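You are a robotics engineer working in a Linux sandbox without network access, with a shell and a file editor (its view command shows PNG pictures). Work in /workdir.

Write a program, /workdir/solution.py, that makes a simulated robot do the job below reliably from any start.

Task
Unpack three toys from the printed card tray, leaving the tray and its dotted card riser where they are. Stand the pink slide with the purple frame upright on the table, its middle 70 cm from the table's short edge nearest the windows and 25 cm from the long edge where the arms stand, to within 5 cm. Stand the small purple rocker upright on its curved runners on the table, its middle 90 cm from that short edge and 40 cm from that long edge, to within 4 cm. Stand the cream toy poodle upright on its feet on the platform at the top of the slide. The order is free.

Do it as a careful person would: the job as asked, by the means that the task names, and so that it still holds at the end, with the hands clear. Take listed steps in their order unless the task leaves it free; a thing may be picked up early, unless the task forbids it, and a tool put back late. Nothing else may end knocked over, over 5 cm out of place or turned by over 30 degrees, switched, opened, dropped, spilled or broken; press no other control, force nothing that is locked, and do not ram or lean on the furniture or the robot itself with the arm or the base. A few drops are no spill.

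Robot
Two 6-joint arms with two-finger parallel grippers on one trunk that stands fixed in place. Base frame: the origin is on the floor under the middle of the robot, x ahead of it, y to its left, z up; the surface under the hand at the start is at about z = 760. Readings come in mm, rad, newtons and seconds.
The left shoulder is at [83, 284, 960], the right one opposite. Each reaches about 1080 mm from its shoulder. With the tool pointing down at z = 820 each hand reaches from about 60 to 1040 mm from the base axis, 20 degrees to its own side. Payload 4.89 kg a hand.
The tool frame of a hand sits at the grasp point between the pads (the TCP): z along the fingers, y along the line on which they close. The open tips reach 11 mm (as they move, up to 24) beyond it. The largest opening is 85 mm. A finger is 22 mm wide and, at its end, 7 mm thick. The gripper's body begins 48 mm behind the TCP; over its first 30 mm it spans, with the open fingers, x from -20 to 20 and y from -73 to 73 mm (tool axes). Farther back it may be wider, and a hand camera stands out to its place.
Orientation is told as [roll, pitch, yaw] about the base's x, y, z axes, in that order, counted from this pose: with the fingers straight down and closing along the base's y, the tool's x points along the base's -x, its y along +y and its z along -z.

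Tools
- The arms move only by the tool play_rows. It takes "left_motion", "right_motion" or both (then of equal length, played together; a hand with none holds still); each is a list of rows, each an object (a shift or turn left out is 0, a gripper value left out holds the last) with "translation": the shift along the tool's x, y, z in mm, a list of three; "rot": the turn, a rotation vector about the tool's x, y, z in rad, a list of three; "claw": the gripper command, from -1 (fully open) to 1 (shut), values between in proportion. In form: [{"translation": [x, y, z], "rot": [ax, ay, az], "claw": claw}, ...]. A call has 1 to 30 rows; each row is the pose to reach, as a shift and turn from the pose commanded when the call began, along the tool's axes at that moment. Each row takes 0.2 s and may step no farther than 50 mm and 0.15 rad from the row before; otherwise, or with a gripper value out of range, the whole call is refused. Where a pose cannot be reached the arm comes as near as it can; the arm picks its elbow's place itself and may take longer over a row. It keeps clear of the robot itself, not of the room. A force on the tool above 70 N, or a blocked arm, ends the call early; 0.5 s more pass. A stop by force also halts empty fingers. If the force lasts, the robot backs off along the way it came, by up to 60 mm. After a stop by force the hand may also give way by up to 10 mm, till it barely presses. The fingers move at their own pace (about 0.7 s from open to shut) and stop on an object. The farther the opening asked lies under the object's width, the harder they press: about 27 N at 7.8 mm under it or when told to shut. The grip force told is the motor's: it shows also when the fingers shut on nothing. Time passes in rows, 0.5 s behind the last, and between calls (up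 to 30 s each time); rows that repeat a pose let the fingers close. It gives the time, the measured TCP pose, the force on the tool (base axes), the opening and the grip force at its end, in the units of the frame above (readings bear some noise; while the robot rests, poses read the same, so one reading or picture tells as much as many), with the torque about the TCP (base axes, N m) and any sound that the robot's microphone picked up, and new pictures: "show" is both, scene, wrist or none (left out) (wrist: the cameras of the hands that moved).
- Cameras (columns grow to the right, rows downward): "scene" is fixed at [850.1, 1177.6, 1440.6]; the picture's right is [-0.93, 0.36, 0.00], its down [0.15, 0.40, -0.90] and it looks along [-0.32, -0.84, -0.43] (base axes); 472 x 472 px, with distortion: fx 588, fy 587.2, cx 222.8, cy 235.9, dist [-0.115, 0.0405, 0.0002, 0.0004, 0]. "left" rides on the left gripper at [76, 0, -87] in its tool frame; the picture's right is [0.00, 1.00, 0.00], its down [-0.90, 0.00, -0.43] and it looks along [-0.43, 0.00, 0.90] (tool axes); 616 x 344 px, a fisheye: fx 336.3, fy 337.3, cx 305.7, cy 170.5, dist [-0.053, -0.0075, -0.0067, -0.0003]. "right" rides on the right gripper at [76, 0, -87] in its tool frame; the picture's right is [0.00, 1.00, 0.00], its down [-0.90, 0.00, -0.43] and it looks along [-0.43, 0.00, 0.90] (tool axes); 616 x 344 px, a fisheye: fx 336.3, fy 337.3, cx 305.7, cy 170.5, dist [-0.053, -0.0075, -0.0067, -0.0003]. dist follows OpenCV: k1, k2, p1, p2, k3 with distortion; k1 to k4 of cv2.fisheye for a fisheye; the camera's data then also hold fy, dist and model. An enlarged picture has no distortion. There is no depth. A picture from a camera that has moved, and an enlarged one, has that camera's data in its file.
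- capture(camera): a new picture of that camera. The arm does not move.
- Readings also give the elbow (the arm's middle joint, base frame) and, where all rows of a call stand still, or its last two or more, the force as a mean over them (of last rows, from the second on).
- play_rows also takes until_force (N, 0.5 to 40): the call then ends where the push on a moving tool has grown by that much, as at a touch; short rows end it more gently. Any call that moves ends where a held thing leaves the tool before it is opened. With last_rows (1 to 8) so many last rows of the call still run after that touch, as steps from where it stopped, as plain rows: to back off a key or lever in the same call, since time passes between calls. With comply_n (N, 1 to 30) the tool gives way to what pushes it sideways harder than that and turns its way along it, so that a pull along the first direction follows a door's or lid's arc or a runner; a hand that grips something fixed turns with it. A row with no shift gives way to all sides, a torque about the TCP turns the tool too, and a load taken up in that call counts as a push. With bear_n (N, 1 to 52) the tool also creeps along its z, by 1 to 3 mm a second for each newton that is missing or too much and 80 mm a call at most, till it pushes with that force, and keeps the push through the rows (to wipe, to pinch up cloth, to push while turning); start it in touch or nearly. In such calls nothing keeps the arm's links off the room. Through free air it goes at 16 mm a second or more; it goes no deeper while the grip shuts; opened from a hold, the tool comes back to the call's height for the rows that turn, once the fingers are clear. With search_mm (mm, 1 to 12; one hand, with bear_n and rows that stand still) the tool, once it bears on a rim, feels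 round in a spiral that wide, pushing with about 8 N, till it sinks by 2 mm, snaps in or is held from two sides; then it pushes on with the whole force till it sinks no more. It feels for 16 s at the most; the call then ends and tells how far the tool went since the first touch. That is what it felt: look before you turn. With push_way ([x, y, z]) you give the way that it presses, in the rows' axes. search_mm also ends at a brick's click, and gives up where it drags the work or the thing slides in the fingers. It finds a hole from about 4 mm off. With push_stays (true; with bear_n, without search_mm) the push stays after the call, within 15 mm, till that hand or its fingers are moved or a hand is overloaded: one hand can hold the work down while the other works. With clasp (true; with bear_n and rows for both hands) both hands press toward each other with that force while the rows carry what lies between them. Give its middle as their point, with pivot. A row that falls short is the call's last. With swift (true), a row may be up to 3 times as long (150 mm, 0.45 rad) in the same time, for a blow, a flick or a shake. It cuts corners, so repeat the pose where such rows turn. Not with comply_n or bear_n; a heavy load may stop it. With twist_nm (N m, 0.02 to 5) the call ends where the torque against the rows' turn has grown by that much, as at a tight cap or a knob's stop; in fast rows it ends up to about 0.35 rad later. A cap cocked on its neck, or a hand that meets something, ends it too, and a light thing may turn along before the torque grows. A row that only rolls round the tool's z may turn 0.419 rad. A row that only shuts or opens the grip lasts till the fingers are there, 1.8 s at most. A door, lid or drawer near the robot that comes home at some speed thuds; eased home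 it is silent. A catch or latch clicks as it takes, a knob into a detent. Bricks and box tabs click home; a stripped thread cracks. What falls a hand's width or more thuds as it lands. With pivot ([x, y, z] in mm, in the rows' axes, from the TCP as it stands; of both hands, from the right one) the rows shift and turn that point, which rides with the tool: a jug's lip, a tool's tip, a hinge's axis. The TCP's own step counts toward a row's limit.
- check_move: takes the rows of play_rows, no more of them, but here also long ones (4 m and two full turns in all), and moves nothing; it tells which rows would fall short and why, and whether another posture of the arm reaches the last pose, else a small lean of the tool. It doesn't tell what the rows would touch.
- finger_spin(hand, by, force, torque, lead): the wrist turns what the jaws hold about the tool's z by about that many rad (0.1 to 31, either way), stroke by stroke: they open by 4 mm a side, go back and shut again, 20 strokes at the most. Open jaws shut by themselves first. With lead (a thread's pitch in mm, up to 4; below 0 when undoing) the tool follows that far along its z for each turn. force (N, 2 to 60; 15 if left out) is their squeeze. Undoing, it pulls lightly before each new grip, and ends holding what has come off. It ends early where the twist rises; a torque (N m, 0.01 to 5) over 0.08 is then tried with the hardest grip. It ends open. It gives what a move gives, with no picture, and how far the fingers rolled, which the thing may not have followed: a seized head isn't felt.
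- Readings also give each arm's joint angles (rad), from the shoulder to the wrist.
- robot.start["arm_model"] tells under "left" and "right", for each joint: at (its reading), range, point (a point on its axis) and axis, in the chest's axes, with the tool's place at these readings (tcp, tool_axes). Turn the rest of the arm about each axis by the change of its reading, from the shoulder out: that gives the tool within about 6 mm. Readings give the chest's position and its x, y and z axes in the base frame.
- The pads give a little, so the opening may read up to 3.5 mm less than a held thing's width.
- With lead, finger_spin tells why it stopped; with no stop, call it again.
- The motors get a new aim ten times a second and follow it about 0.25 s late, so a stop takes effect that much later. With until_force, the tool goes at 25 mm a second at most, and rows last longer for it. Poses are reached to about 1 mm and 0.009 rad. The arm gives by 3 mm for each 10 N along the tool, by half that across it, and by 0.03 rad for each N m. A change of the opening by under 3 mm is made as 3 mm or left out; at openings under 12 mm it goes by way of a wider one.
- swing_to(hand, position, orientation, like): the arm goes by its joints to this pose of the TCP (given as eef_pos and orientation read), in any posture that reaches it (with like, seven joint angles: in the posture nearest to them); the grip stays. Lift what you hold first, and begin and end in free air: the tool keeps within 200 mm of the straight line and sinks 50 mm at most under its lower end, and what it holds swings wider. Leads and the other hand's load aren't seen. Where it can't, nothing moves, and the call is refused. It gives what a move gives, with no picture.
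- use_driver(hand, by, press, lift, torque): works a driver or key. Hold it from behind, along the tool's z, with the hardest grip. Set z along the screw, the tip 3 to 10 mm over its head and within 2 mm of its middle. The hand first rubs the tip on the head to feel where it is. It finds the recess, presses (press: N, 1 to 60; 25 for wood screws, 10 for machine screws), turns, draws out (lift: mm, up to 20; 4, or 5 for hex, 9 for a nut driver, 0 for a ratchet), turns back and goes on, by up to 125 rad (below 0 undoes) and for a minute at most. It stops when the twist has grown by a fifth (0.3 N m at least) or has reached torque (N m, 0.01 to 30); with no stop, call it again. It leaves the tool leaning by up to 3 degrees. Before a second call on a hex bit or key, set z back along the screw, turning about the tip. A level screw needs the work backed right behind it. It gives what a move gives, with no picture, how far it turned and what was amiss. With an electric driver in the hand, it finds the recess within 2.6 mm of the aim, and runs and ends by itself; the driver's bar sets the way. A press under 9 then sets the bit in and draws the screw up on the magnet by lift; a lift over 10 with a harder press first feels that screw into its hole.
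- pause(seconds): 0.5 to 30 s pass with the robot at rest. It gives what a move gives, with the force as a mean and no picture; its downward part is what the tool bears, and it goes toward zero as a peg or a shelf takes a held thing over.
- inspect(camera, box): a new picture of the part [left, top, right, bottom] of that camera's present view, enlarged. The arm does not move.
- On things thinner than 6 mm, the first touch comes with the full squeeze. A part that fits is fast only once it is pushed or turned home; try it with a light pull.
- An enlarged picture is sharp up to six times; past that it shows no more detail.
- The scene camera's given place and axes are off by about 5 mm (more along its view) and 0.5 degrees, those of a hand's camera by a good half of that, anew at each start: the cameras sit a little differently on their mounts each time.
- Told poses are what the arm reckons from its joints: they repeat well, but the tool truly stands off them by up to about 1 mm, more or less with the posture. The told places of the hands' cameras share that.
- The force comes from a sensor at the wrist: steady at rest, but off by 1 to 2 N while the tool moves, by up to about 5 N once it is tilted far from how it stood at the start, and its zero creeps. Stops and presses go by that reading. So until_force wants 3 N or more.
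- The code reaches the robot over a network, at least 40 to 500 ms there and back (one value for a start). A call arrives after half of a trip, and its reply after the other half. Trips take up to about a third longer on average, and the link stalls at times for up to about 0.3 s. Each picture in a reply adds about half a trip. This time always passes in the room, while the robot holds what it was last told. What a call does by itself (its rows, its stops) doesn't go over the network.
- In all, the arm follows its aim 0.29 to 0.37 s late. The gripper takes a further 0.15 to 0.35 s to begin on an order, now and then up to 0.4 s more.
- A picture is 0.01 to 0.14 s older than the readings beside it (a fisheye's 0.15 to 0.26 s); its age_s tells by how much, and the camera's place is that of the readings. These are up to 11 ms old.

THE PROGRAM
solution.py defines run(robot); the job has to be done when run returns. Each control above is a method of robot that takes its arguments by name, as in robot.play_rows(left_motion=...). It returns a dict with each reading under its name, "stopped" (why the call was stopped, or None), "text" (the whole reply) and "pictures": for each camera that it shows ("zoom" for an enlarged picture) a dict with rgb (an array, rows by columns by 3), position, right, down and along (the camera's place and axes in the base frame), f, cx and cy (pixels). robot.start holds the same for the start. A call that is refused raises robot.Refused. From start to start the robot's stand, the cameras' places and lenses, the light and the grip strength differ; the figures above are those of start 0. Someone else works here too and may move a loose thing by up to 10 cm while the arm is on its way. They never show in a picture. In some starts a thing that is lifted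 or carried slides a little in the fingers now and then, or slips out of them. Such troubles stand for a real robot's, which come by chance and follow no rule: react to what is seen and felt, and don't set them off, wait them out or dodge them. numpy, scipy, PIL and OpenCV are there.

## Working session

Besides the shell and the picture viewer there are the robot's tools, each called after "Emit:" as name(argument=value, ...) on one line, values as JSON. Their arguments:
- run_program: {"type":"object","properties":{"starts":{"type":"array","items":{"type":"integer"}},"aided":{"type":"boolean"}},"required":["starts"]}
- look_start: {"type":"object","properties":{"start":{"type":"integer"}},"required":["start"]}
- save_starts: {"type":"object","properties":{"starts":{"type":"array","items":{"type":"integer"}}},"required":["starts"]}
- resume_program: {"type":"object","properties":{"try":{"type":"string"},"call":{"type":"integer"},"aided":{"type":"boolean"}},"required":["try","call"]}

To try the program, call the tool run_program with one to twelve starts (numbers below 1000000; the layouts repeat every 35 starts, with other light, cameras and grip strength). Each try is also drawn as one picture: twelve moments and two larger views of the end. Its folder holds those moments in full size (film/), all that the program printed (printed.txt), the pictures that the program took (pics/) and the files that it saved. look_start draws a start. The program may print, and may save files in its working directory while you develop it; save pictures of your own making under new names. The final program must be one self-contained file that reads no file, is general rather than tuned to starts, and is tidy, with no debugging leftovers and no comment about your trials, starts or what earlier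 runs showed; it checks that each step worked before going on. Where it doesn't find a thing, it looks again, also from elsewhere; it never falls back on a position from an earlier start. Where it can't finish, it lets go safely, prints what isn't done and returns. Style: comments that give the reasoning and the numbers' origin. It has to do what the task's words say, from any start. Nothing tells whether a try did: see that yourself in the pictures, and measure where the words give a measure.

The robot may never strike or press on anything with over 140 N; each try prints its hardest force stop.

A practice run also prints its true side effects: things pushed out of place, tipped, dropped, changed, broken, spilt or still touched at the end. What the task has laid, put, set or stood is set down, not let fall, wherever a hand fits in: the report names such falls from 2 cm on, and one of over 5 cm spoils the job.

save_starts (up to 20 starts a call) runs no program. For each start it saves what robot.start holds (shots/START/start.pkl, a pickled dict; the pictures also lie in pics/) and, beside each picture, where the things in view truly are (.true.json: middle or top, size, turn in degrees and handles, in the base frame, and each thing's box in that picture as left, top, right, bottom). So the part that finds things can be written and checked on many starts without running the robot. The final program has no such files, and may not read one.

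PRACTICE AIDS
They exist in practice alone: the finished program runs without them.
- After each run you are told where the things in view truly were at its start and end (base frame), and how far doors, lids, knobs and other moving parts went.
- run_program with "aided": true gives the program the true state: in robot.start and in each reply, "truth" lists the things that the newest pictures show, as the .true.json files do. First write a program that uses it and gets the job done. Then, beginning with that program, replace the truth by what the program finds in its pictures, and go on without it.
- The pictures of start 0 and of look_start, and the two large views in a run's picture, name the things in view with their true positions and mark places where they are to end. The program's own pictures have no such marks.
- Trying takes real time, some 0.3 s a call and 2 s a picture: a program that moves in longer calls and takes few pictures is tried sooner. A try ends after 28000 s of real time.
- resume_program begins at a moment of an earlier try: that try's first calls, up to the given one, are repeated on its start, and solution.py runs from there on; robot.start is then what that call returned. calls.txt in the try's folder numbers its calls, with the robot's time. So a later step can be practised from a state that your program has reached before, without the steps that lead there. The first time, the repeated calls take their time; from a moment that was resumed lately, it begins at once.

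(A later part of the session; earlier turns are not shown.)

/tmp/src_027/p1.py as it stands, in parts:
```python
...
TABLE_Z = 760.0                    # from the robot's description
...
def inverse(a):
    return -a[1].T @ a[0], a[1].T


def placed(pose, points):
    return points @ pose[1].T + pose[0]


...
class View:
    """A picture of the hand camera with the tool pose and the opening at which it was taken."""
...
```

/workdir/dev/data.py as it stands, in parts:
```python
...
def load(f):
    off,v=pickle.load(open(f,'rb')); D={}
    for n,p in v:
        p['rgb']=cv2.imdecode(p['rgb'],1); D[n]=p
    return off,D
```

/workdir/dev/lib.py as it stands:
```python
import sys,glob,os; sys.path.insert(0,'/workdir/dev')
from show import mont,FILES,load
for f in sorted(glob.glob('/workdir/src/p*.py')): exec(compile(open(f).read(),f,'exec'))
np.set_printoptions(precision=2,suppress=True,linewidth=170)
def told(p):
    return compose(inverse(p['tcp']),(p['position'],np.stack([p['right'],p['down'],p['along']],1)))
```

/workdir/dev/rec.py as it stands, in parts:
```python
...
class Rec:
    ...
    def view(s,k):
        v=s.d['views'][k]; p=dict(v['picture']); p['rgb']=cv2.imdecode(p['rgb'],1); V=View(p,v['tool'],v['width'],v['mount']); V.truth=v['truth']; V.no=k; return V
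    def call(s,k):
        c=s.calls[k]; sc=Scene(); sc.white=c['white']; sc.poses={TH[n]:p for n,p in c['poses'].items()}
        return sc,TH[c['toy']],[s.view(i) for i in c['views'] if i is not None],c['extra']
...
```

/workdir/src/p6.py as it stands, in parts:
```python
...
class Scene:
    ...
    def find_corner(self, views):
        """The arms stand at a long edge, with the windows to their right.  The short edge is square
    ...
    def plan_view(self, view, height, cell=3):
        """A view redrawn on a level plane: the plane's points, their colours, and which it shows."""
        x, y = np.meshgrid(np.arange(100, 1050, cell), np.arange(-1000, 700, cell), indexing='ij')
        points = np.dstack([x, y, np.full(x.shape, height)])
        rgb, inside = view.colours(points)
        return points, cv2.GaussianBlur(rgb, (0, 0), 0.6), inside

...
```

```bash
cd /workdir && head -12 runs/028_start411/log.txt | cut -c1-200; cat dev/rec.py; cat > /tmp/cl.py <<'E'
import sys; sys.path.insert(0,'/workdir/dev')
import pickle, numpy as np, cv2
r = pickle.load(open('/workdir/runs/028_start411/rec.pkl','rb'))
cl = r['clutter']; print(cl.shape, r['calls'][0]['white'])
H = np.zeros((120,215))
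for x,y,z,rad in cl: 
    i,j=int((x-100)/8),int((y+1000)/8); H[i,j]=max(H[i,j],z-760)
im = cv2.applyColorMap((H[::-1,::-1]).clip(0,255).astype(np.uint8), cv2.COLORMAP_JET)
im = cv2.resize(im,None,fx=1232/215,fy=1232/215,interpolation=cv2.INTER_NEAREST)
pics=[cv2.cvtColor(cv2.imdecode(v['picture']['rgb'],1),cv2.COLOR_RGB2BGR) for v in r['views'][:10]]
print([p.shape for p in pics])
rows=[np.hstack(pics[k:k+2]) for k in (4,6,8)]
cv2.imwrite('/tmp/m.png', np.vstack([im[:, :1232]]+rows))
E
python3 /tmp/cl.py
```

```text
  24.2 corner (array([ 349., -901.,  760.]), np.float64(0.0))
  24.2 tray False []
  46.5 corner (array([ 351., -901.,  760.]), np.float64(0.0))
  46.5 tray True [(array([478.3, 253.3]), 72, None), (array([356.9, 153.8]), 72, None)]
  72.1 corner (array([ 347., -903.,  760.]), np.float64(0.0))
  72.1 tray True [(array([475., 252.]), 72, None), (array([353.5, 152.5]), 72, None)]
  72.1  identify @0 slide 4 c0.30 [486 150 794] y71 t90
  72.1  identify @1 rocker 4 c0.15 [359 120 810] y72 t89
  72.1  identify @2 poodle 4 c0.25 [377 188 811] y99 t0
 107.7  identify @3 slide 3 c0.25 [487 149 794] y72 t90
 115.0  confirm @4 slide c0.19 [486 148 794] y73 t90
 120.1   grip 0 -> 66.7 26.7 z 820.4
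from lib import *
import pickle
TH={t.name:t for t in (SLIDE,ROCKER,POODLE,TRAY,RISER)}
HT={'slide':138,'rocker':45,'poodle':38}
class Rec:
    def __init__(s,run):
        s.dir=glob.glob(f'/workdir/runs/{run}*')[0]; s.d=pickle.load(open(s.dir+'/rec.pkl','rb')); s.calls=s.d['calls']
    def view(s,k):
        v=s.d['views'][k]; p=dict(v['picture']); p['rgb']=cv2.imdecode(p['rgb'],1); V=View(p,v['tool'],v['width'],v['mount']); V.truth=v['truth']; V.no=k; return V
    def call(s,k):
        c=s.calls[k]; sc=Scene(); sc.white=c['white']; sc.poses={TH[n]:p for n,p in c['poses'].items()}
        return sc,TH[c['toy']],[s.view(i) for i in c['views'] if i is not None],c['extra']
def overlay(s,*poses):
    p=s.patch; im=np.clip(p.rgb,0,255).astype(np.uint8)
    for m,c in [(s.seen,(0,255,0)),(p.hidden,(0,0,255))]+[(p.draw(s.thing.at(q)),c) for q,c in zip(poses,((255,255,0),(255,0,0)))]:
        cs,_=cv2.findContours(m.astype(np.uint8),cv2.RETR_LIST,cv2.CHAIN_APPROX_NONE); cv2.drawContours(im,cs,-1,c,1)
    return im
(25987, 4) [1.20634921 1.         0.8968254 ]
[(344, 616, 3), (344, 616, 3), (344, 616, 3), (344, 616, 3), (344, 616, 3), (344, 616, 3), (344, 616, 3), (344, 616, 3), (344, 616, 3), (344, 616, 3)]
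```

View /tmp/m.png

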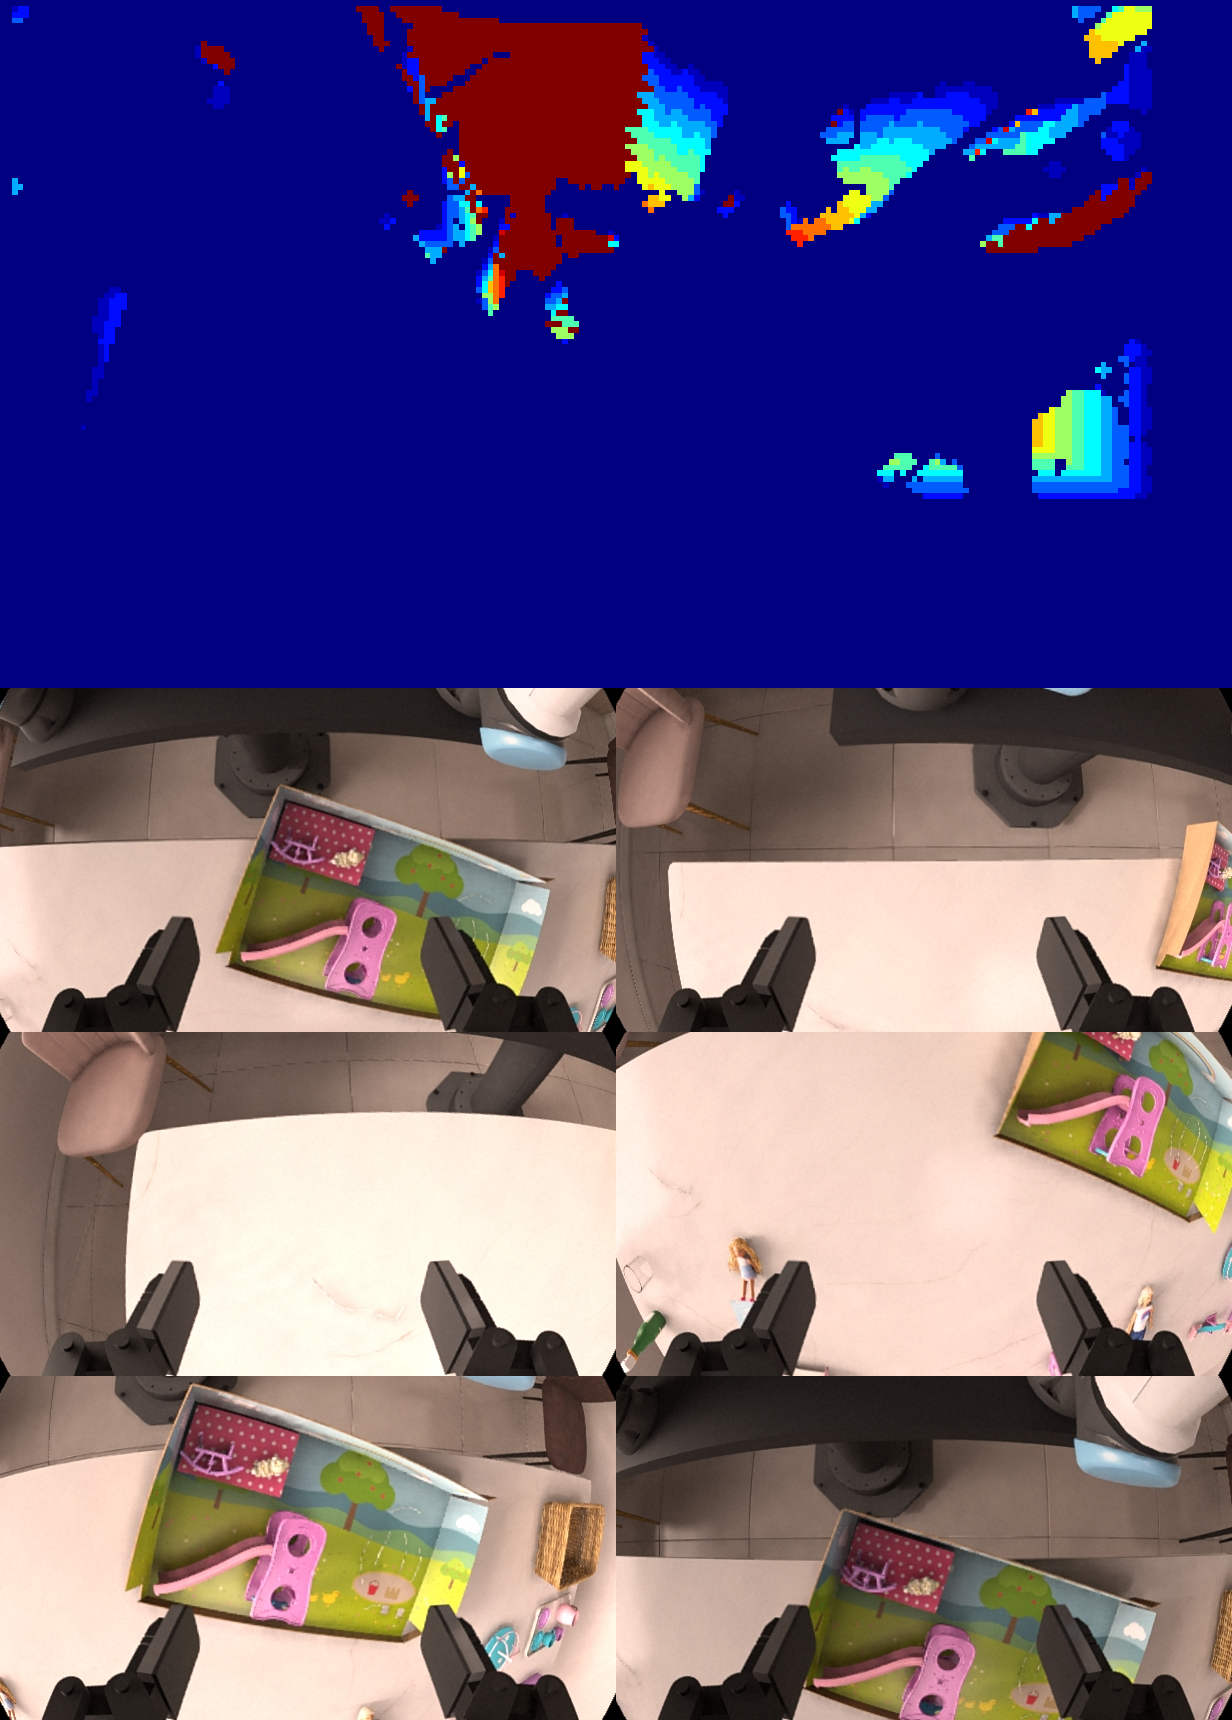

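```bash
cd /workdir; grep -E "poodle|NO MOVE" runs/028_start411/log.txt | cut -c1-130 | tail -22; cat > /tmp/wh.py <<'E'
import pickle, numpy as np, cv2, glob, os
out={}
for f in sorted(glob.glob('/workdir/runs/02[2-8]_start*/rec.pkl')):
    r = pickle.load(open(f,'rb')); w=r['calls'][0]['white']; cl=r['clutter']
    name=f.split('/')[-2]
    print(name, w.round(2), len(cl), end=' | ')
    out[name]=dict(white=w, views=r['views'][:16], clutter=cl, call=r['calls'][:3])
    pickle.dump(out[name], open('/tmp/sv_%s.pkl'%name,'wb')); out={}
E
python3 /tmp/wh.py; df -h /tmp | tail -1
```

```text
2005.0  identify @136 poodle 3 c1.39 NONE at [ 726.7 -390.   790. ]
2058.9  identify @137 poodle 3 c1.39 NONE at [ 705.4 -234.5  790. ]
2088.9  identify @138 poodle 3 c0.87 NONE at [ 619.8 -304.2  790. ]
2120.1  identify @139 poodle 3 c0.87 NONE at [ 667.8 -261.5  790. ]
2145.0  identify @140 poodle 3 c0.87 NONE at [431.6  44.6 790. ]
2196.1  identify @141 poodle 3 c1.15 NONE at [ 545.  -319.2  790. ]
2221.6  identify @142 poodle 3 c1.11 NONE at [ 596.5 -181.   790. ]
2246.7  identify @143 poodle 3 c1.95 NONE at [501.7 -48.2 790. ]
2278.6  identify @144 poodle 3 c1.99 NONE at [548.6  29.2 790. ]
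2369.3  identify @151 poodle 3 c0.77 NONE at [ 639.2 -245.2  866.3]
2402.0  identify @152 poodle 3 c0.67 NONE at [358.2 107.6 790. ]
2436.3  identify @153 poodle 3 c0.57 NONE at [564.5 310.1 790. ]
2472.0  identify @154 poodle 3 c0.57 NONE at [413.8 -23.6 790. ]
2497.1  identify @155 poodle 3 c0.45 [672 441 776] y-84 t148
2799.5  identify @185 poodle 3 c0.51 NONE at [672.1 441.1 775.5]
2830.1  identify @186 poodle 3 c0.22 NONE at [666.4 431.8 790. ]
2844.8  identify @187 poodle 2 c1.97 NONE at [844.4 364.3 790. ]
2867.9  identify @188 poodle 3 c1.97 NONE at [562.4 335.3 790. ]
2901.3  identify @189 poodle 3 c0.30 [672 446 776] y-83 t148
2901.3 NO MOVE poodle
3353.8  identify @233 poodle 3 c0.34 [671 438 776] y-85 t148
3353.8 NO MOVE poodle
022_start100 [1.04 1.   0.94] 2835 | 022_start101 [1. 1. 1.] 1587 | 022_start102 [1.01 1.   0.97] 3575 | 023_start300 [0.99 1.   0.96] 4842 | 023_start301 [0.98 1.   1.03] 4214 | 023_start302 [1. 1. 1.] 2705 | 023_start303 [1. 1. 1.] 2565 | 023_start304 [1.03 1.   0.99] 5302 | 023_start305 [1.02 1.   0.99] 3241 | 024_start306 [1.   1.   0.99] 2949 | 024_start307 [1. 1. 1.] 2924 | 024_start308 [1.06 1.   0.95] 3883 | 024_start309 [1.02 1.   0.97] 2709 | 024_start310 [1.04 1.   0.97] 2522 | 024_start311 [1.05 1.   0.95] 3036 | 024_start312 [1.   1.   1.03] 2371 | 024_start313 [0.99 1.   0.99] 2494 | 025_start309 [1.02 1.   0.97] 2991 | 025_start311 [1.05 1.   0.95] 2983 | 025_start314 [1. 1. 1.] 2470 | 025_start315 [1.02 1.   0.98] 3516 | 025_start316 [1.04 1.   0.97] 3628 | 025_start317 [1.03 1.   0.98] 2977 | 025_start318 [1.04 1.   0.94] 2671 | 025_start319 [1.05 1.   0.95] 2848 | 026_start320 [1.   1.   0.99] 3183 | 026_start321 [1.06 1.   0.94] 4472 | 026_start322 [1.07 1.   0.92] 3307 | 026_start323 [1.06 1.   0.96] 2261 | 026_start324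 [1.04 1.   0.96] 2692 | 026_start325 [1.01 1.   0.95] 4262 | 026_start326 [1.01 1.   0.94] 4483 | 026_start327 [1.11 1.   0.92] 3284 | 026_start328 [1.03 1.   0.98] 2915 | 026_start329 [1.06 1.   0.97] 2735 | 028_start411 [1.21 1.   0.9 ] 25987 | /dev/vda        252G  7.5G   74G  10% /
```

```bash
cd /workdir && cat > /tmp/tc.py <<'E'
import pickle, numpy as np, cv2, sys
for name in ['028_start411','026_start327','026_start322','022_start101','023_start301','023_start302']:
    d=pickle.load(open('/tmp/sv_%s.pkl'%name,'rb')); print(name, d['white'].round(2))
    for k in (0,1,2):
        rgb=cv2.imdecode(d['views'][k]['picture']['rgb'],1)[190:330,205:415].reshape(-1,3).astype(float)
        rgb=rgb[rgb.min(axis=1)>0.65*rgb.max(axis=1)]
        o=[]
        for lo in range(140,256,12):
            s=rgb[(rgb[:,1]>=lo)&(rgb[:,1]<lo+12)]
            if len(s)>150: o.append('%d/%d/%d'%tuple(np.median(s,axis=0)))
        print('  ',k,' '.join(o))
E
python3 /tmp/tc.py; cat > /tmp/pp.py <<'E'
import pickle, numpy as np, cv2
r = pickle.load(open('/workdir/runs/028_start411/rec.pkl','rb'))
rows=[]
for c in (64,151):
    rows.append(np.hstack([cv2.resize(cv2.imdecode(r['views'][i]['picture']['rgb'],1)[...,::-1],(400,400)) for i in r['calls'][c]['views']]))
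rows.append(np.hstack([cv2.resize(cv2.imdecode(r['views'][i]['picture']['rgb'],1)[...,::-1],(400,400)) for i in r['calls'][189]['views']]))
rows.append(np.hstack([cv2.resize(cv2.imdecode(r['views'][i]['picture']['rgb'],1)[...,::-1],(400,400)) for i in r['calls'][43]['views']]))
cv2.imwrite('/tmp/m.png',np.vstack(rows))
E
python3 /tmp/pp.py
```

```text
028_start411 [1.21 1.   0.9 ]
   0 253/222/208 255/230/215 255/239/225
   1 254/233/220 255/240/225
   2 199/171/159 210/181/168 225/194/181 240/208/194 254/221/207 255/225/211
026_start327 [1.11 1.   0.92]
   0 205/183/167 218/197/181 225/205/189 240/218/201 250/230/214 253/237/223
   1 205/184/166 216/194/176 228/206/191 240/220/203 246/232/219 248/236/224
   2 162/146/138 174/158/149 187/170/159 204/184/171 216/194/181 222/202/186
026_start322 [1.07 1.   0.92]
   0 185/170/157 197/183/169 212/198/182 217/203/187 226/213/199
   1 173/160/147 182/169/156 197/183/169 211/196/181 219/204/189 226/212/195
   2 161/146/136 174/158/147 190/173/161 199/182/171 211/191/178 227/206/188 241/219/200 246/225/206
022_start101 [1. 1. 1.]
   0 153/144/136 255/255/255
   1 175/166/156 255/255/255
   2 255/255/255
023_start301 [0.98 1.   1.03]
   0 215/218/226 225/232/240 237/244/252 246/253/255
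   1 214/220/229 221/227/236 237/244/250 255/255/255
   2 157/156/159 170/171/174 180/182/187 193/194/200 204/207/213 218/221/229 225/229/236 232/238/246
023_start302 [1. 1. 1.]
   0 254/244/228 255/252/237
   1 244/233/216 253/245/230 255/253/239
   2 152/146/141 163/156/150 177/170/163 194/185/177 203/194/185 212/203/192 232/218/204 242/228/213 251/238/221
```

View /tmp/m.png

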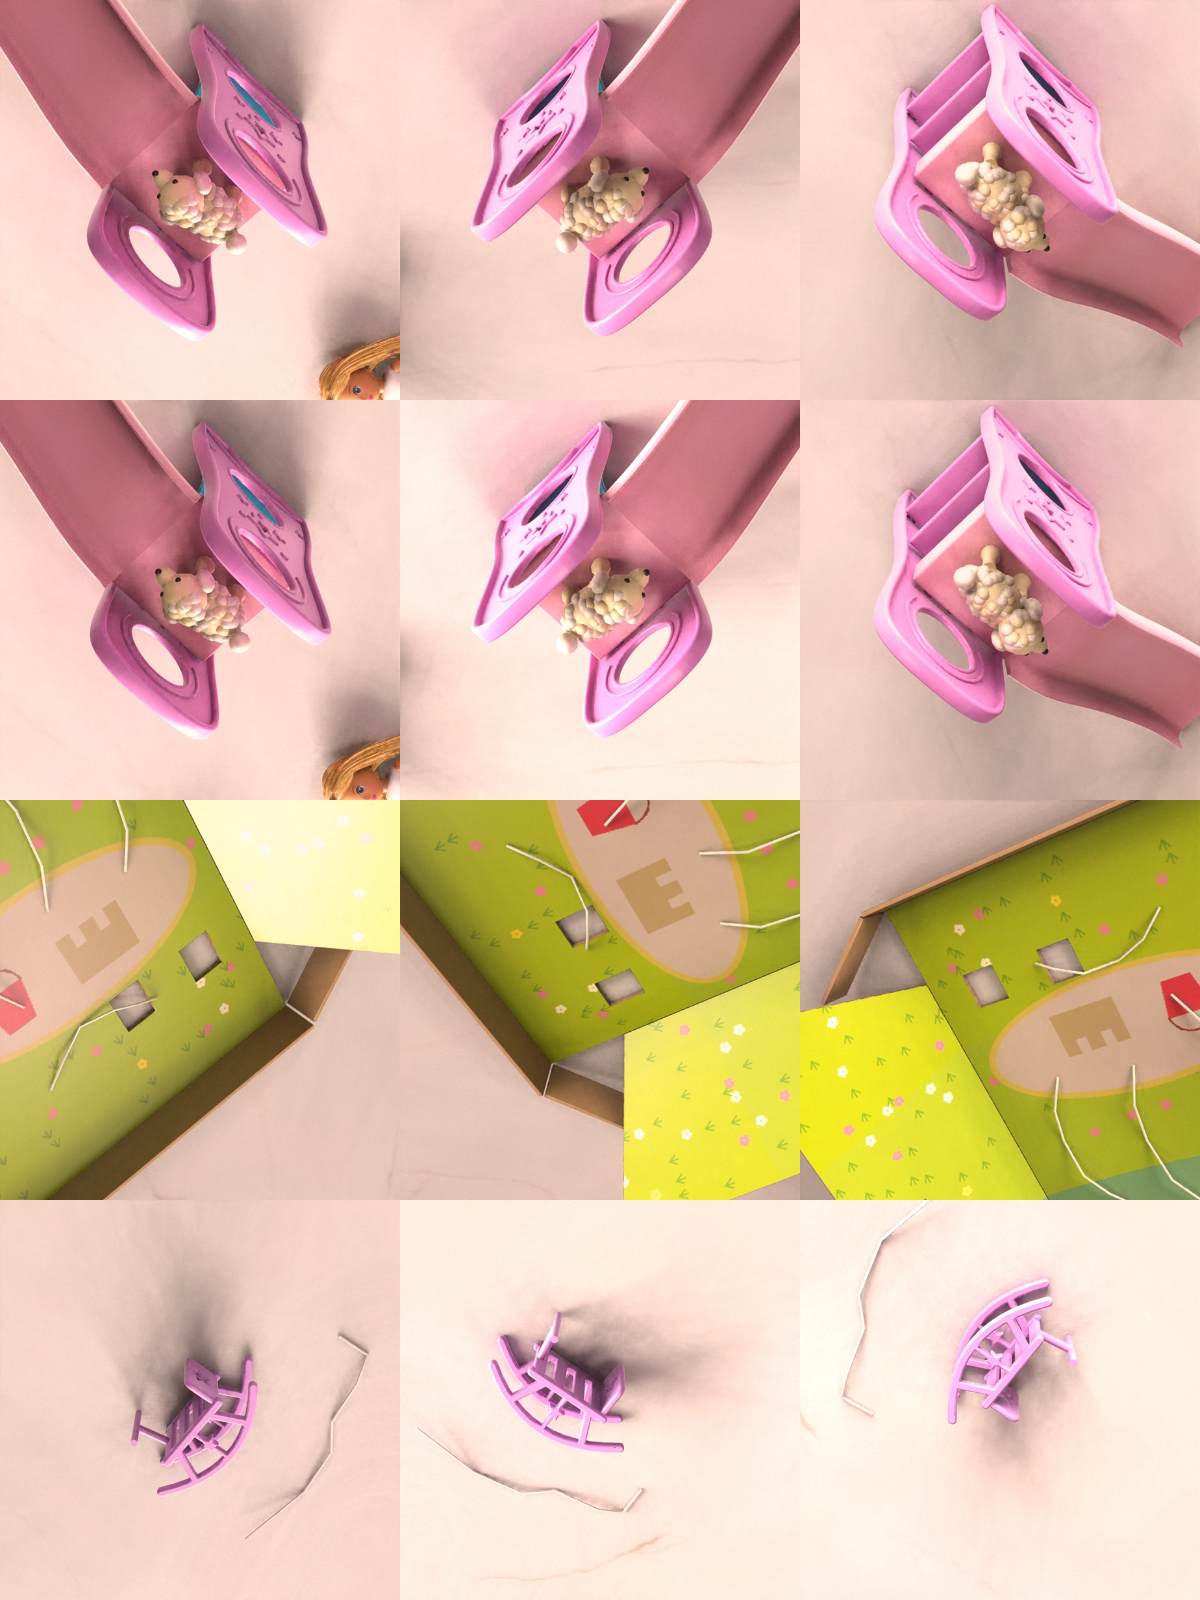

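```bash
cd /workdir && cat dev/reg.sh; cat dev/t_reg.py 2>/dev/null; cat dev/lib.py dev/sub.py dev/t_exp.py; ls /tmp/reg_* | head -20; ls shots | wc -l; ls runs/*/rec.pkl | wc -l
```

```text
#!/bin/bash
cd /workdir/dev; export OMP_NUM_THREADS=1 OPENBLAS_NUM_THREADS=1; python3 t_reg.py $1 0 & python3 t_reg.py $1 1; wait; python3 t_reg.py cmp ${2:-base} $1
# t_reg.py NAME part : replay all recorded identify calls -> /tmp/reg_NAME_part.pkl ; t_reg.py cmp A B
from rec import *
import sys,os
if sys.argv[1]=='cmp':
    A,B=[{k:v for f in glob.glob(f'/tmp/reg_{n}_*.pkl') for k,v in pickle.load(open(f,'rb')).items()} for n in sys.argv[2:4]]
    for n,D in (('A',A),('B',B)):
        print(n,len(D),'found',sum(v[0] is not None for v in D.values()),'101:',sum(v[0] is not None for k,v in D.items() if '101' in k[0]),
          {t:np.round(np.mean([min(v[1],6) for k,v in D.items() if v[1] is not None and k[2]==t]),2) for t in HT})
    for k in sorted(A):
        a,b=A[k],B.get(k)
        if b and ((a[0] is None)!=(b[0] is None) or a[0] is not None and (np.linalg.norm(a[0]-b[0])>3 or angle(a[2],b[2])>20)):
            print(k,*['None' if x[0] is None else '%s e%s'%(x[0].round().astype(int),x[1] and round(x[1])) for x in (a,b)])
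    sys.exit()
runs=[os.path.basename(d) for p in ('017','018','021_start210','016_start25','014_start20') for d in sorted(glob.glob(f'/workdir/runs/{p}*'))]
out={}; n=0
for run in runs:
    R=Rec(run)
    for k,c in enumerate(R.calls):
        if c['kind']!='identify' or None in c['views']: continue
        n+=1
        if n%2!=int(sys.argv[2]): continue
        sc,toy,V,ex=R.call(k); p=sc.identify(toy,V,ex[0]) if V else None
        t=V[-1].truth.get('toy '+toy.name) if V else None; c=None if p is None else placed(p,UP*HT[toy.name]/2)
        out[run,k,toy.name]=(c,None if p is None or not t else float(np.linalg.norm(c-t['centre'])),None if p is None else p[1][2])
pickle.dump(out,open(f'/tmp/reg_{sys.argv[1]}_{sys.argv[2]}.pkl','wb'))
import sys,glob,os; sys.path.insert(0,'/workdir/dev')
from show import mont,FILES,load
for f in sorted(glob.glob('/workdir/src/p*.py')): exec(compile(open(f).read(),f,'exec'))
np.set_printoptions(precision=2,suppress=True,linewidth=170)
def told(p):
    return compose(inverse(p['tcp']),(p['position'],np.stack([p['right'],p['down'],p['along']],1)))
def sub(p,a,b):
    p=p if p.startswith('/') else '/workdir/src/'+p; s=open(p).read(); assert s.count(a)==1,(p,a,s.count(a)); open(p,'w').write(s.replace(a,b))
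def between(p,a,b,new):
    p=p if p.startswith('/') else '/workdir/src/'+p; s=open(p).read(); i=s.index(a); j=s.index(b,i) if b else len(s); open(p,'w').write(s[:i]+new+s[j:])
import pickle,glob,numpy as np,cv2,os
rows=[]
for d in glob.glob('/workdir/shots/*'):
    s=pickle.load(open(d+'/start.pkl','rb')); P=s['pictures']
    r=[int(os.path.basename(d))]
    for c in ('right','left','scene'):
        a=P[c]['rgb']; r+=[int(np.percentile(a.mean(axis=2),75)),int(100*(a.min(axis=2)>245).mean())]
    rows.append((r,P))
rows.sort(key=lambda r:-r[0][2]*1000-r[0][1])
print(len(rows),' | '.join('%d: %d/%d %d/%d'%tuple(r[:5]) for r,_ in rows))
ims=[]
for r,P in rows[:7]+rows[-3:]:
    im=np.hstack([cv2.resize(P[c]['rgb'],(w,130),interpolation=cv2.INTER_AREA) for c,w in (('right',233),('left',233),('scene',130))]); cv2.putText(im,str(r[0]),(5,20),0,.7,(255,0,0),2); ims.append(im)
cv2.imwrite('/tmp/m.png',np.hstack([np.vstack(ims[:5]),np.vstack(ims[5:])])[...,::-1])
/tmp/reg_a_0.pkl
/tmp/reg_a_1.pkl
/tmp/reg_base_0.pkl
/tmp/reg_base_1.pkl
/tmp/reg_g21_0.pkl
/tmp/reg_g21_1.pkl
/tmp/reg_s25_0.pkl
/tmp/reg_s25_1.pkl
75
61
```

Emit:
save_starts(starts=[500,501,502,503,504,505,506,507,508,509,510,511,512,513,514,515,516,517,518,411])

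```text
shots/500: start.pkl, pics/000_scene.true.json, pics/000_right.true.json, pics/000_left.true.json
shots/501: start.pkl, pics/000_scene.true.json, pics/000_right.true.json, pics/000_left.true.json
shots/502: start.pkl, pics/000_scene.true.json, pics/000_right.true.json, pics/000_left.true.json
shots/503: start.pkl, pics/000_scene.true.json, pics/000_right.true.json, pics/000_left.true.json
shots/504: start.pkl, pics/000_scene.true.json, pics/000_right.true.json, pics/000_left.true.json
shots/505: start.pkl, pics/000_scene.true.json, pics/000_right.true.json, pics/000_left.true.json
shots/506: start.pkl, pics/000_scene.true.json, pics/000_right.true.json, pics/000_left.true.json
shots/507: start.pkl, pics/000_scene.true.json, pics/000_right.true.json, pics/000_left.true.json
shots/508: start.pkl, pics/000_scene.true.json, pics/000_right.true.json, pics/000_left.true.json
shots/509: start.pkl, pics/000_scene.true.json, pics/000_right.true.json, pics/000_left.true.json
shots/510: start.pkl, pics/000_scene.true.json, pics/000_right.true.json, pics/000_left.true.json
shots/511: start.pkl, pics/000_scene.true.json, pics/000_right.true.json, pics/000_left.true.json
shots/512: start.pkl, pics/000_scene.true.json, pics/000_right.true.json, pics/000_left.true.json
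shots/513: start.pkl, pics/000_scene.true.json, pics/000_right.true.json, pics/000_left.true.json
shots/514: start.pkl, pics/000_scene.true.json, pics/000_right.true.json, pics/000_left.true.json
shots/515: start.pkl, pics/000_scene.true.json, pics/000_right.true.json, pics/000_left.true.json
shots/516: start.pkl, pics/000_scene.true.json, pics/000_right.true.json, pics/000_left.true.json
shots/517: start.pkl, pics/000_scene.true.json, pics/000_right.true.json, pics/000_left.true.json
shots/518: start.pkl, pics/000_scene.true.json, pics/000_right.true.json, pics/000_left.true.json
shots/411: start.pkl, pics/000_scene.true.json, pics/000_right.true.json, pics/000_left.true.json
```

Emit:
save_starts(starts=[520,521,522,523,524,525,526,527,528,529,530,531,532,533,534,535,536,537,538,539])

```text
shots/520: start.pkl, pics/000_scene.true.json, pics/000_right.true.json, pics/000_left.true.json
shots/521: start.pkl, pics/000_scene.true.json, pics/000_right.true.json, pics/000_left.true.json
shots/522: start.pkl, pics/000_scene.true.json, pics/000_right.true.json, pics/000_left.true.json
shots/523: start.pkl, pics/000_scene.true.json, pics/000_right.true.json, pics/000_left.true.json
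shots/524: start.pkl, pics/000_scene.true.json, pics/000_right.true.json, pics/000_left.true.json
shots/525: start.pkl, pics/000_scene.true.json, pics/000_right.true.json, pics/000_left.true.json
shots/526: start.pkl, pics/000_scene.true.json, pics/000_right.true.json, pics/000_left.true.json
shots/527: start.pkl, pics/000_scene.true.json, pics/000_right.true.json, pics/000_left.true.json
shots/528: start.pkl, pics/000_scene.true.json, pics/000_right.true.json, pics/000_left.true.json
shots/529: start.pkl, pics/000_scene.true.json, pics/000_right.true.json, pics/000_left.true.json
shots/530: start.pkl, pics/000_scene.true.json, pics/000_right.true.json, pics/000_left.true.json
shots/531: start.pkl, pics/000_scene.true.json, pics/000_right.true.json, pics/000_left.true.json
shots/532: start.pkl, pics/000_scene.true.json, pics/000_right.true.json, pics/000_left.true.json
shots/533: start.pkl, pics/000_scene.true.json, pics/000_right.true.json, pics/000_left.true.json
shots/534: start.pkl, pics/000_scene.true.json, pics/000_right.true.json, pics/000_left.true.json
shots/535: start.pkl, pics/000_scene.true.json, pics/000_right.true.json, pics/000_left.true.json
shots/536: start.pkl, pics/000_scene.true.json, pics/000_right.true.json, pics/000_left.true.json
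shots/537: start.pkl, pics/000_scene.true.json, pics/000_right.true.json, pics/000_left.true.json
shots/538: start.pkl, pics/000_scene.true.json, pics/000_right.true.json, pics/000_left.true.json
shots/539: start.pkl, pics/000_scene.true.json, pics/000_right.true.json, pics/000_left.true.json
```

Emit:
save_starts(starts=[540,541,542,543,544,545,546,547,548,549,550,551,552,553,554,555,556,557,558,559])

```text
shots/540: start.pkl, pics/000_scene.true.json, pics/000_right.true.json, pics/000_left.true.json
shots/541: start.pkl, pics/000_scene.true.json, pics/000_right.true.json, pics/000_left.true.json
shots/542: start.pkl, pics/000_scene.true.json, pics/000_right.true.json, pics/000_left.true.json
shots/543: start.pkl, pics/000_scene.true.json, pics/000_right.true.json, pics/000_left.true.json
shots/544: start.pkl, pics/000_scene.true.json, pics/000_right.true.json, pics/000_left.true.json
shots/545: start.pkl, pics/000_scene.true.json, pics/000_right.true.json, pics/000_left.true.json
shots/546: start.pkl, pics/000_scene.true.json, pics/000_right.true.json, pics/000_left.true.json
shots/547: start.pkl, pics/000_scene.true.json, pics/000_right.true.json, pics/000_left.true.json
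shots/548: start.pkl, pics/000_scene.true.json, pics/000_right.true.json, pics/000_left.true.json
shots/549: start.pkl, pics/000_scene.true.json, pics/000_right.true.json, pics/000_left.true.json
shots/550: start.pkl, pics/000_scene.true.json, pics/000_right.true.json, pics/000_left.true.json
shots/551: start.pkl, pics/000_scene.true.json, pics/000_right.true.json, pics/000_left.true.json
shots/552: start.pkl, pics/000_scene.true.json, pics/000_right.true.json, pics/000_left.true.json
shots/553: start.pkl, pics/000_scene.true.json, pics/000_right.true.json, pics/000_left.true.json
shots/554: start.pkl, pics/000_scene.true.json, pics/000_right.true.json, pics/000_left.true.json
shots/555: start.pkl, pics/000_scene.true.json, pics/000_right.true.json, pics/000_left.true.json
shots/556: start.pkl, pics/000_scene.true.json, pics/000_right.true.json, pics/000_left.true.json
shots/557: start.pkl, pics/000_scene.true.json, pics/000_right.true.json, pics/000_left.true.json
shots/558: start.pkl, pics/000_scene.true.json, pics/000_right.true.json, pics/000_left.true.json
shots/559: start.pkl, pics/000_scene.true.json, pics/000_right.true.json, pics/000_left.true.json
```

Emit:
save_starts(starts=[560,561,562,563,564,565,566,567,568,569,570,571,572,573,574,575,576,577,578,579])

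```text
shots/560: start.pkl, pics/000_scene.true.json, pics/000_right.true.json, pics/000_left.true.json
shots/561: start.pkl, pics/000_scene.true.json, pics/000_right.true.json, pics/000_left.true.json
shots/562: start.pkl, pics/000_scene.true.json, pics/000_right.true.json, pics/000_left.true.json
shots/563: start.pkl, pics/000_scene.true.json, pics/000_right.true.json, pics/000_left.true.json
shots/564: start.pkl, pics/000_scene.true.json, pics/000_right.true.json, pics/000_left.true.json
shots/565: start.pkl, pics/000_scene.true.json, pics/000_right.true.json, pics/000_left.true.json
shots/566: start.pkl, pics/000_scene.true.json, pics/000_right.true.json, pics/000_left.true.json
shots/567: start.pkl, pics/000_scene.true.json, pics/000_right.true.json, pics/000_left.true.json
shots/568: start.pkl, pics/000_scene.true.json, pics/000_right.true.json, pics/000_left.true.json
shots/569: start.pkl, pics/000_scene.true.json, pics/000_right.true.json, pics/000_left.true.json
shots/570: start.pkl, pics/000_scene.true.json, pics/000_right.true.json, pics/000_left.true.json
shots/571: start.pkl, pics/000_scene.true.json, pics/000_right.true.json, pics/000_left.true.json
shots/572: start.pkl, pics/000_scene.true.json, pics/000_right.true.json, pics/000_left.true.json
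shots/573: start.pkl, pics/000_scene.true.json, pics/000_right.true.json, pics/000_left.true.json
shots/574: start.pkl, pics/000_scene.true.json, pics/000_right.true.json, pics/000_left.true.json
shots/575: start.pkl, pics/000_scene.true.json, pics/000_right.true.json, pics/000_left.true.json
shots/576: start.pkl, pics/000_scene.true.json, pics/000_right.true.json, pics/000_left.true.json
shots/577: start.pkl, pics/000_scene.true.json, pics/000_right.true.json, pics/000_left.true.json
shots/578: start.pkl, pics/000_scene.true.json, pics/000_right.true.json, pics/000_left.true.json
shots/579: start.pkl, pics/000_scene.true.json, pics/000_right.true.json, pics/000_left.true.json
```

Emit:
save_starts(starts=[580,581,582,583,584,585,586,587,588,589,590,591,592,593,594,595,596,597,598,599])

```text
shots/580: start.pkl, pics/000_scene.true.json, pics/000_right.true.json, pics/000_left.true.json
shots/581: start.pkl, pics/000_scene.true.json, pics/000_right.true.json, pics/000_left.true.json
shots/582: start.pkl, pics/000_scene.true.json, pics/000_right.true.json, pics/000_left.true.json
shots/583: start.pkl, pics/000_scene.true.json, pics/000_right.true.json, pics/000_left.true.json
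shots/584: start.pkl, pics/000_scene.true.json, pics/000_right.true.json, pics/000_left.true.json
shots/585: start.pkl, pics/000_scene.true.json, pics/000_right.true.json, pics/000_left.true.json
shots/586: start.pkl, pics/000_scene.true.json, pics/000_right.true.json, pics/000_left.true.json
shots/587: start.pkl, pics/000_scene.true.json, pics/000_right.true.json, pics/000_left.true.json
shots/588: start.pkl, pics/000_scene.true.json, pics/000_right.true.json, pics/000_left.true.json
shots/589: start.pkl, pics/000_scene.true.json, pics/000_right.true.json, pics/000_left.true.json
shots/590: start.pkl, pics/000_scene.true.json, pics/000_right.true.json, pics/000_left.true.json
shots/591: start.pkl, pics/000_scene.true.json, pics/000_right.true.json, pics/000_left.true.json
shots/592: start.pkl, pics/000_scene.true.json, pics/000_right.true.json, pics/000_left.true.json
shots/593: start.pkl, pics/000_scene.true.json, pics/000_right.true.json, pics/000_left.true.json
shots/594: start.pkl, pics/000_scene.true.json, pics/000_right.true.json, pics/000_left.true.json
shots/595: start.pkl, pics/000_scene.true.json, pics/000_right.true.json, pics/000_left.true.json
shots/596: start.pkl, pics/000_scene.true.json, pics/000_right.true.json, pics/000_left.true.json
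shots/597: start.pkl, pics/000_scene.true.json, pics/000_right.true.json, pics/000_left.true.json
shots/598: start.pkl, pics/000_scene.true.json, pics/000_right.true.json, pics/000_left.true.json
shots/599: start.pkl, pics/000_scene.true.json, pics/000_right.true.json, pics/000_left.true.json
```

```bash
cd /workdir && cat > dev/t_cast.py <<'E'
import pickle,glob,numpy as np,cv2,os
rows=[]
for d in glob.glob('/workdir/shots/*'):
    s=pickle.load(open(d+'/start.pkl','rb')); a=s['pictures']['right']['rgb']
    p=a[225:335,215:400].reshape(-1,3).astype(float); p=p[(p.min(1)>0.65*p.max(1))&(p.max(1)>50)]
    g=p[p.max(1)<244]; 
    w=np.median(g/g[:,1:2],axis=0) if len(g)>300 else np.ones(3)
    rows.append((int(os.path.basename(d)),w[0],w[2],np.median(p[:,1]),1-len(g)/len(p),a))
def show(key,name,n=6): 
    r=sorted(rows,key=key)[:n]; print(name,' | '.join('%d r%.2f b%.2f g%d c%.1f'%x[:5] for x in r)); return r[:3]
print(len(rows))
sel=[show(lambda r:-r[1],'red'),show(lambda r:r[1],'cyan'),show(lambda r:-r[2],'blue'),show(lambda r:r[2],'yellow'),show(lambda r:-r[1]-r[2],'magenta'),show(lambda r:r[1]+r[2],'green'),show(lambda r:r[3],'dark'),show(lambda r:-r[3]-r[4],'bright',12)]
ims=[]
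for r in sum(sel,[]):
    im=cv2.resize(r[5],(205,115),interpolation=cv2.INTER_AREA); cv2.putText(im,str(r[0]),(5,20),0,.7,(255,0,0),2); ims.append(im)
cv2.imwrite('/tmp/m.png',np.vstack([np.hstack(ims[k:k+6]) for k in range(0,24,6)])[...,::-1])
E
python3 dev/t_cast.py
```

```text
175
red 30 r1.25 b0.86 g153 c0.0 | 411 r1.15 b0.93 g213 c0.7 | 523 r1.11 b0.97 g199 c0.1 | 2 r1.11 b0.94 g192 c0.0 | 566 r1.11 b0.93 g222 c0.7 | 26 r1.10 b0.94 g184 c0.0
cyan 5 r0.92 b1.04 g217 c0.0 | 221 r0.93 b1.01 g198 c0.0 | 226 r0.93 b1.01 g204 c0.0 | 535 r0.96 b1.02 g194 c0.0 | 209 r0.97 b0.99 g236 c0.0 | 9 r0.97 b1.01 g217 c0.0
blue 5 r0.92 b1.04 g217 c0.0 | 507 r0.98 b1.04 g170 c0.0 | 594 r1.00 b1.03 g216 c0.0 | 580 r1.02 b1.03 g215 c0.1 | 1 r1.00 b1.03 g200 c0.0 | 511 r1.01 b1.03 g172 c0.0
yellow 30 r1.25 b0.86 g153 c0.0 | 217 r1.07 b0.89 g231 c0.8 | 219 r1.06 b0.90 g203 c0.0 | 551 r1.10 b0.90 g218 c0.2 | 584 r1.08 b0.91 g188 c0.0 | 509 r1.08 b0.92 g196 c0.0
magenta 30 r1.25 b0.86 g153 c0.0 | 523 r1.11 b0.97 g199 c0.1 | 411 r1.15 b0.93 g213 c0.7 | 231 r1.08 b0.99 g192 c0.0 | 561 r1.08 b0.98 g211 c0.2 | 29 r1.10 b0.96 g233 c1.0
green 221 r0.93 b1.01 g198 c0.0 | 226 r0.93 b1.01 g204 c0.0 | 217 r1.07 b0.89 g231 c0.8 | 204 r1.00 b0.95 g197 c0.0 | 513 r1.02 b0.93 g207 c0.0 | 209 r0.97 b0.99 g236 c0.0
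dark 547 r1.05 b0.97 g147 c0.0 | 529 r1.05 b0.97 g152 c0.0 | 30 r1.25 b0.86 g153 c0.0 | 214 r1.05 b0.97 g159 c0.0 | 564 r1.02 b0.96 g160 c0.0 | 596 r1.05 b0.97 g161 c0.0
bright 586 r1.10 b0.94 g255 c1.0 | 101 r1.03 b1.00 g255 c1.0 | 590 r1.04 b0.96 g249 c0.9 | 218 r1.00 b0.97 g248 c0.8 | 209 r0.97 b0.99 g236 c0.0 | 539 r1.05 b0.97 g234 c0.6 | 29 r1.10 b0.96 g233 c1.0 | 210 r1.03 b0.98 g233 c0.0 | 18 r1.02 b0.98 g232 c0.5 | 19 r1.04 b0.97 g232 c0.1 | 217 r1.07 b0.89 g231 c0.8 | 522 r1.02 b0.97 g230 c0.0
```

View /tmp/m.png

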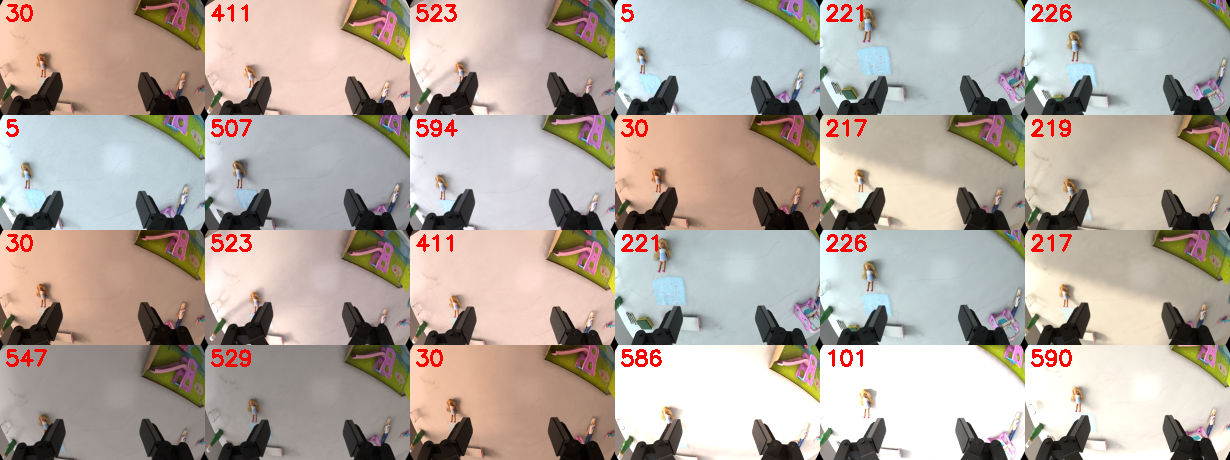

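```bash
cd /workdir; cat > dev/t_white.py <<'E'
from rec import *
import os,sys
for d in sorted(glob.glob('/workdir/runs/02[2-9]_start*/rec.pkl')+glob.glob('/workdir/runs/03*_start*/rec.pkl')):
    run=d.split('/')[-2]
    if len(sys.argv)>1 and not any(a in run for a in sys.argv[1:]): continue
    R=Rec(run); sc,toy,V,ex=R.call(0); old=sc.white
    n=V[0].no; wide=[R.view(k) for k in range(n-5,n)]
    mount=R.d['views'][n+len(V)]['mount'] if len(R.d['views'])>n+len(V) else None
    wide=[View(v.picture,v.tool,v.width,mount) for v in wide]
    sc.poses=R.call(3)[0].poses
    assert sc.find_corner(wide[:2])
    o=[]
    for v in wide:
        pts,rgb,ins=sc.plan_view(v,TABLE_Z,8); loc=placed(inverse(sc.corner),pts)
        m=ins&(loc[...,0]>30)&(loc[...,0]<450)&(loc[...,1]>30)&(loc[...,1]<850)&(rgb.max(2)>90)
        g=rgb[m]; u=g[g.max(1)<244]
        o.append(u); print('' if v is not wide[0] else '%s old %s '%(run,old[::2]),'%d/%d'%(len(u),len(g)),np.median(u/u[:,1:2],axis=0)[::2] if len(u)>30 else '-',end='')
    u=np.vstack(o); print(' ALL',np.median(u/u[:,1:2],axis=0)[::2])
E
cd dev && python3 t_white.py 411 101 302 303 307 314 327 322 301 300
```

```text
Traceback (most recent call last):
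  File "/workdir/dev/t_white.py", line 7, in <module>
    n=V[0].no; wide=[R.view(k) for k in range(n-5,n)]
      ~^^^
IndexError: list index out of range
```

```bash
cd /workdir/dev && cat >> rec.py <<'E'
def survey_views(R):
    """wide (last 5) and close views of the survey, with the corrected mount"""
    vs=R.d['views']; n=next(k for k,v in enumerate(vs) if v['picture'].get('model')!='fisheye')
    m=next(k for k in range(n,len(vs)) if not np.allclose(vs[k]['mount'][0],vs[0]['mount'][0]) or k==n+4)
    V=[View(v.picture,v.tool,v.width,vs[m]['mount']) for v in map(R.view,range(n-5,m))]
    return V[:5],V[5:]
E
python3 - <<'E'
s=open('t_white.py').read()
a=s.index("    n=V[0].no"); b=s.index("    sc.poses=")
open('t_white.py','w').write(s[:a]+"    wide,close=survey_views(R)\n"+s[b:])
E
python3 t_white.py 411 101 302 303 307 314 327 322 301 300
```

```text
022_start101 old [1. 1.]  594/3675 [1.05 0.96] 326/4826 [1.04 0.96] 95/4677 [1. 1.] 152/1958 [1.01 0.99] 203/2769 [1.02 0.99] ALL [1.04 0.97]
023_start300 old [0.99 0.96]  4581/4581 [0.99 0.97] 5188/5188 [0.99 0.97] 3436/3436 [0.99 0.98] 1743/1743 [1.   0.96] 2978/3082 [0.99 0.97] ALL [0.99 0.97]
023_start301 old [0.98 1.03]  1041/4159 [0.98 1.03] 407/5148 [0.98 1.03] 1291/3991 [0.97 1.04] 1563/1748 [0.97 1.03] 694/2845 [0.97 1.03] ALL [0.97 1.03]
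023_start302 old [1. 1.]  305/3426 [1.04 0.94] 1910/4800 [1.05 0.93] 426/4763 [1.06 0.94] 279/1910 [1.06 0.93] 195/2759 [1.05 0.93] ALL [1.06 0.93]
023_start303 old [1. 1.]  3965/3965 [1. 1.] 4976/4976 [1.   1.01] 3932/4237 [1. 1.] 2041/2041 [1.01 1.  ] 3034/3034 [1. 1.] ALL [1. 1.]
024_start307 old [1. 1.]  541/4193 [1.05 0.96] 833/5070 [1.05 0.96] 327/4245 [1.05 0.96] 273/2053 [1.05 0.96] 434/3106 [1.06 0.96] ALL [1.05 0.96]
025_start314 old [1. 1.]  1678/4055 [1.04 0.98] 1174/4986 [1.05 0.98] 217/4205 [1.05 0.98] 192/2063 [1.05 0.98] 148/3152 [1.02 0.99] ALL [1.05 0.98]
026_start322 old [1.07 0.92]  3983/3983 [1.07 0.92] 5008/5008 [1.07 0.92] 4058/4062 [1.07 0.93] 1753/1777 [1.07 0.93] 2201/2974 [1.07 0.92] ALL [1.07 0.92]
026_start327 old [1.11 0.92]  3067/4087 [1.1  0.92] 4096/5103 [1.11 0.92] 2111/4026 [1.11 0.92] 1741/1741 [1.11 0.92] 2048/2842 [1.11 0.92] ALL [1.11 0.92]
028_start411 old [1.21 0.9 ]  362/2662 [1.14 0.93] 376/4147 [1.1  0.93] 572/4689 [1.15 0.93] 201/1482 [1.15 0.93] 1962/2229 [1.15 0.93] ALL [1.15 0.93]
```

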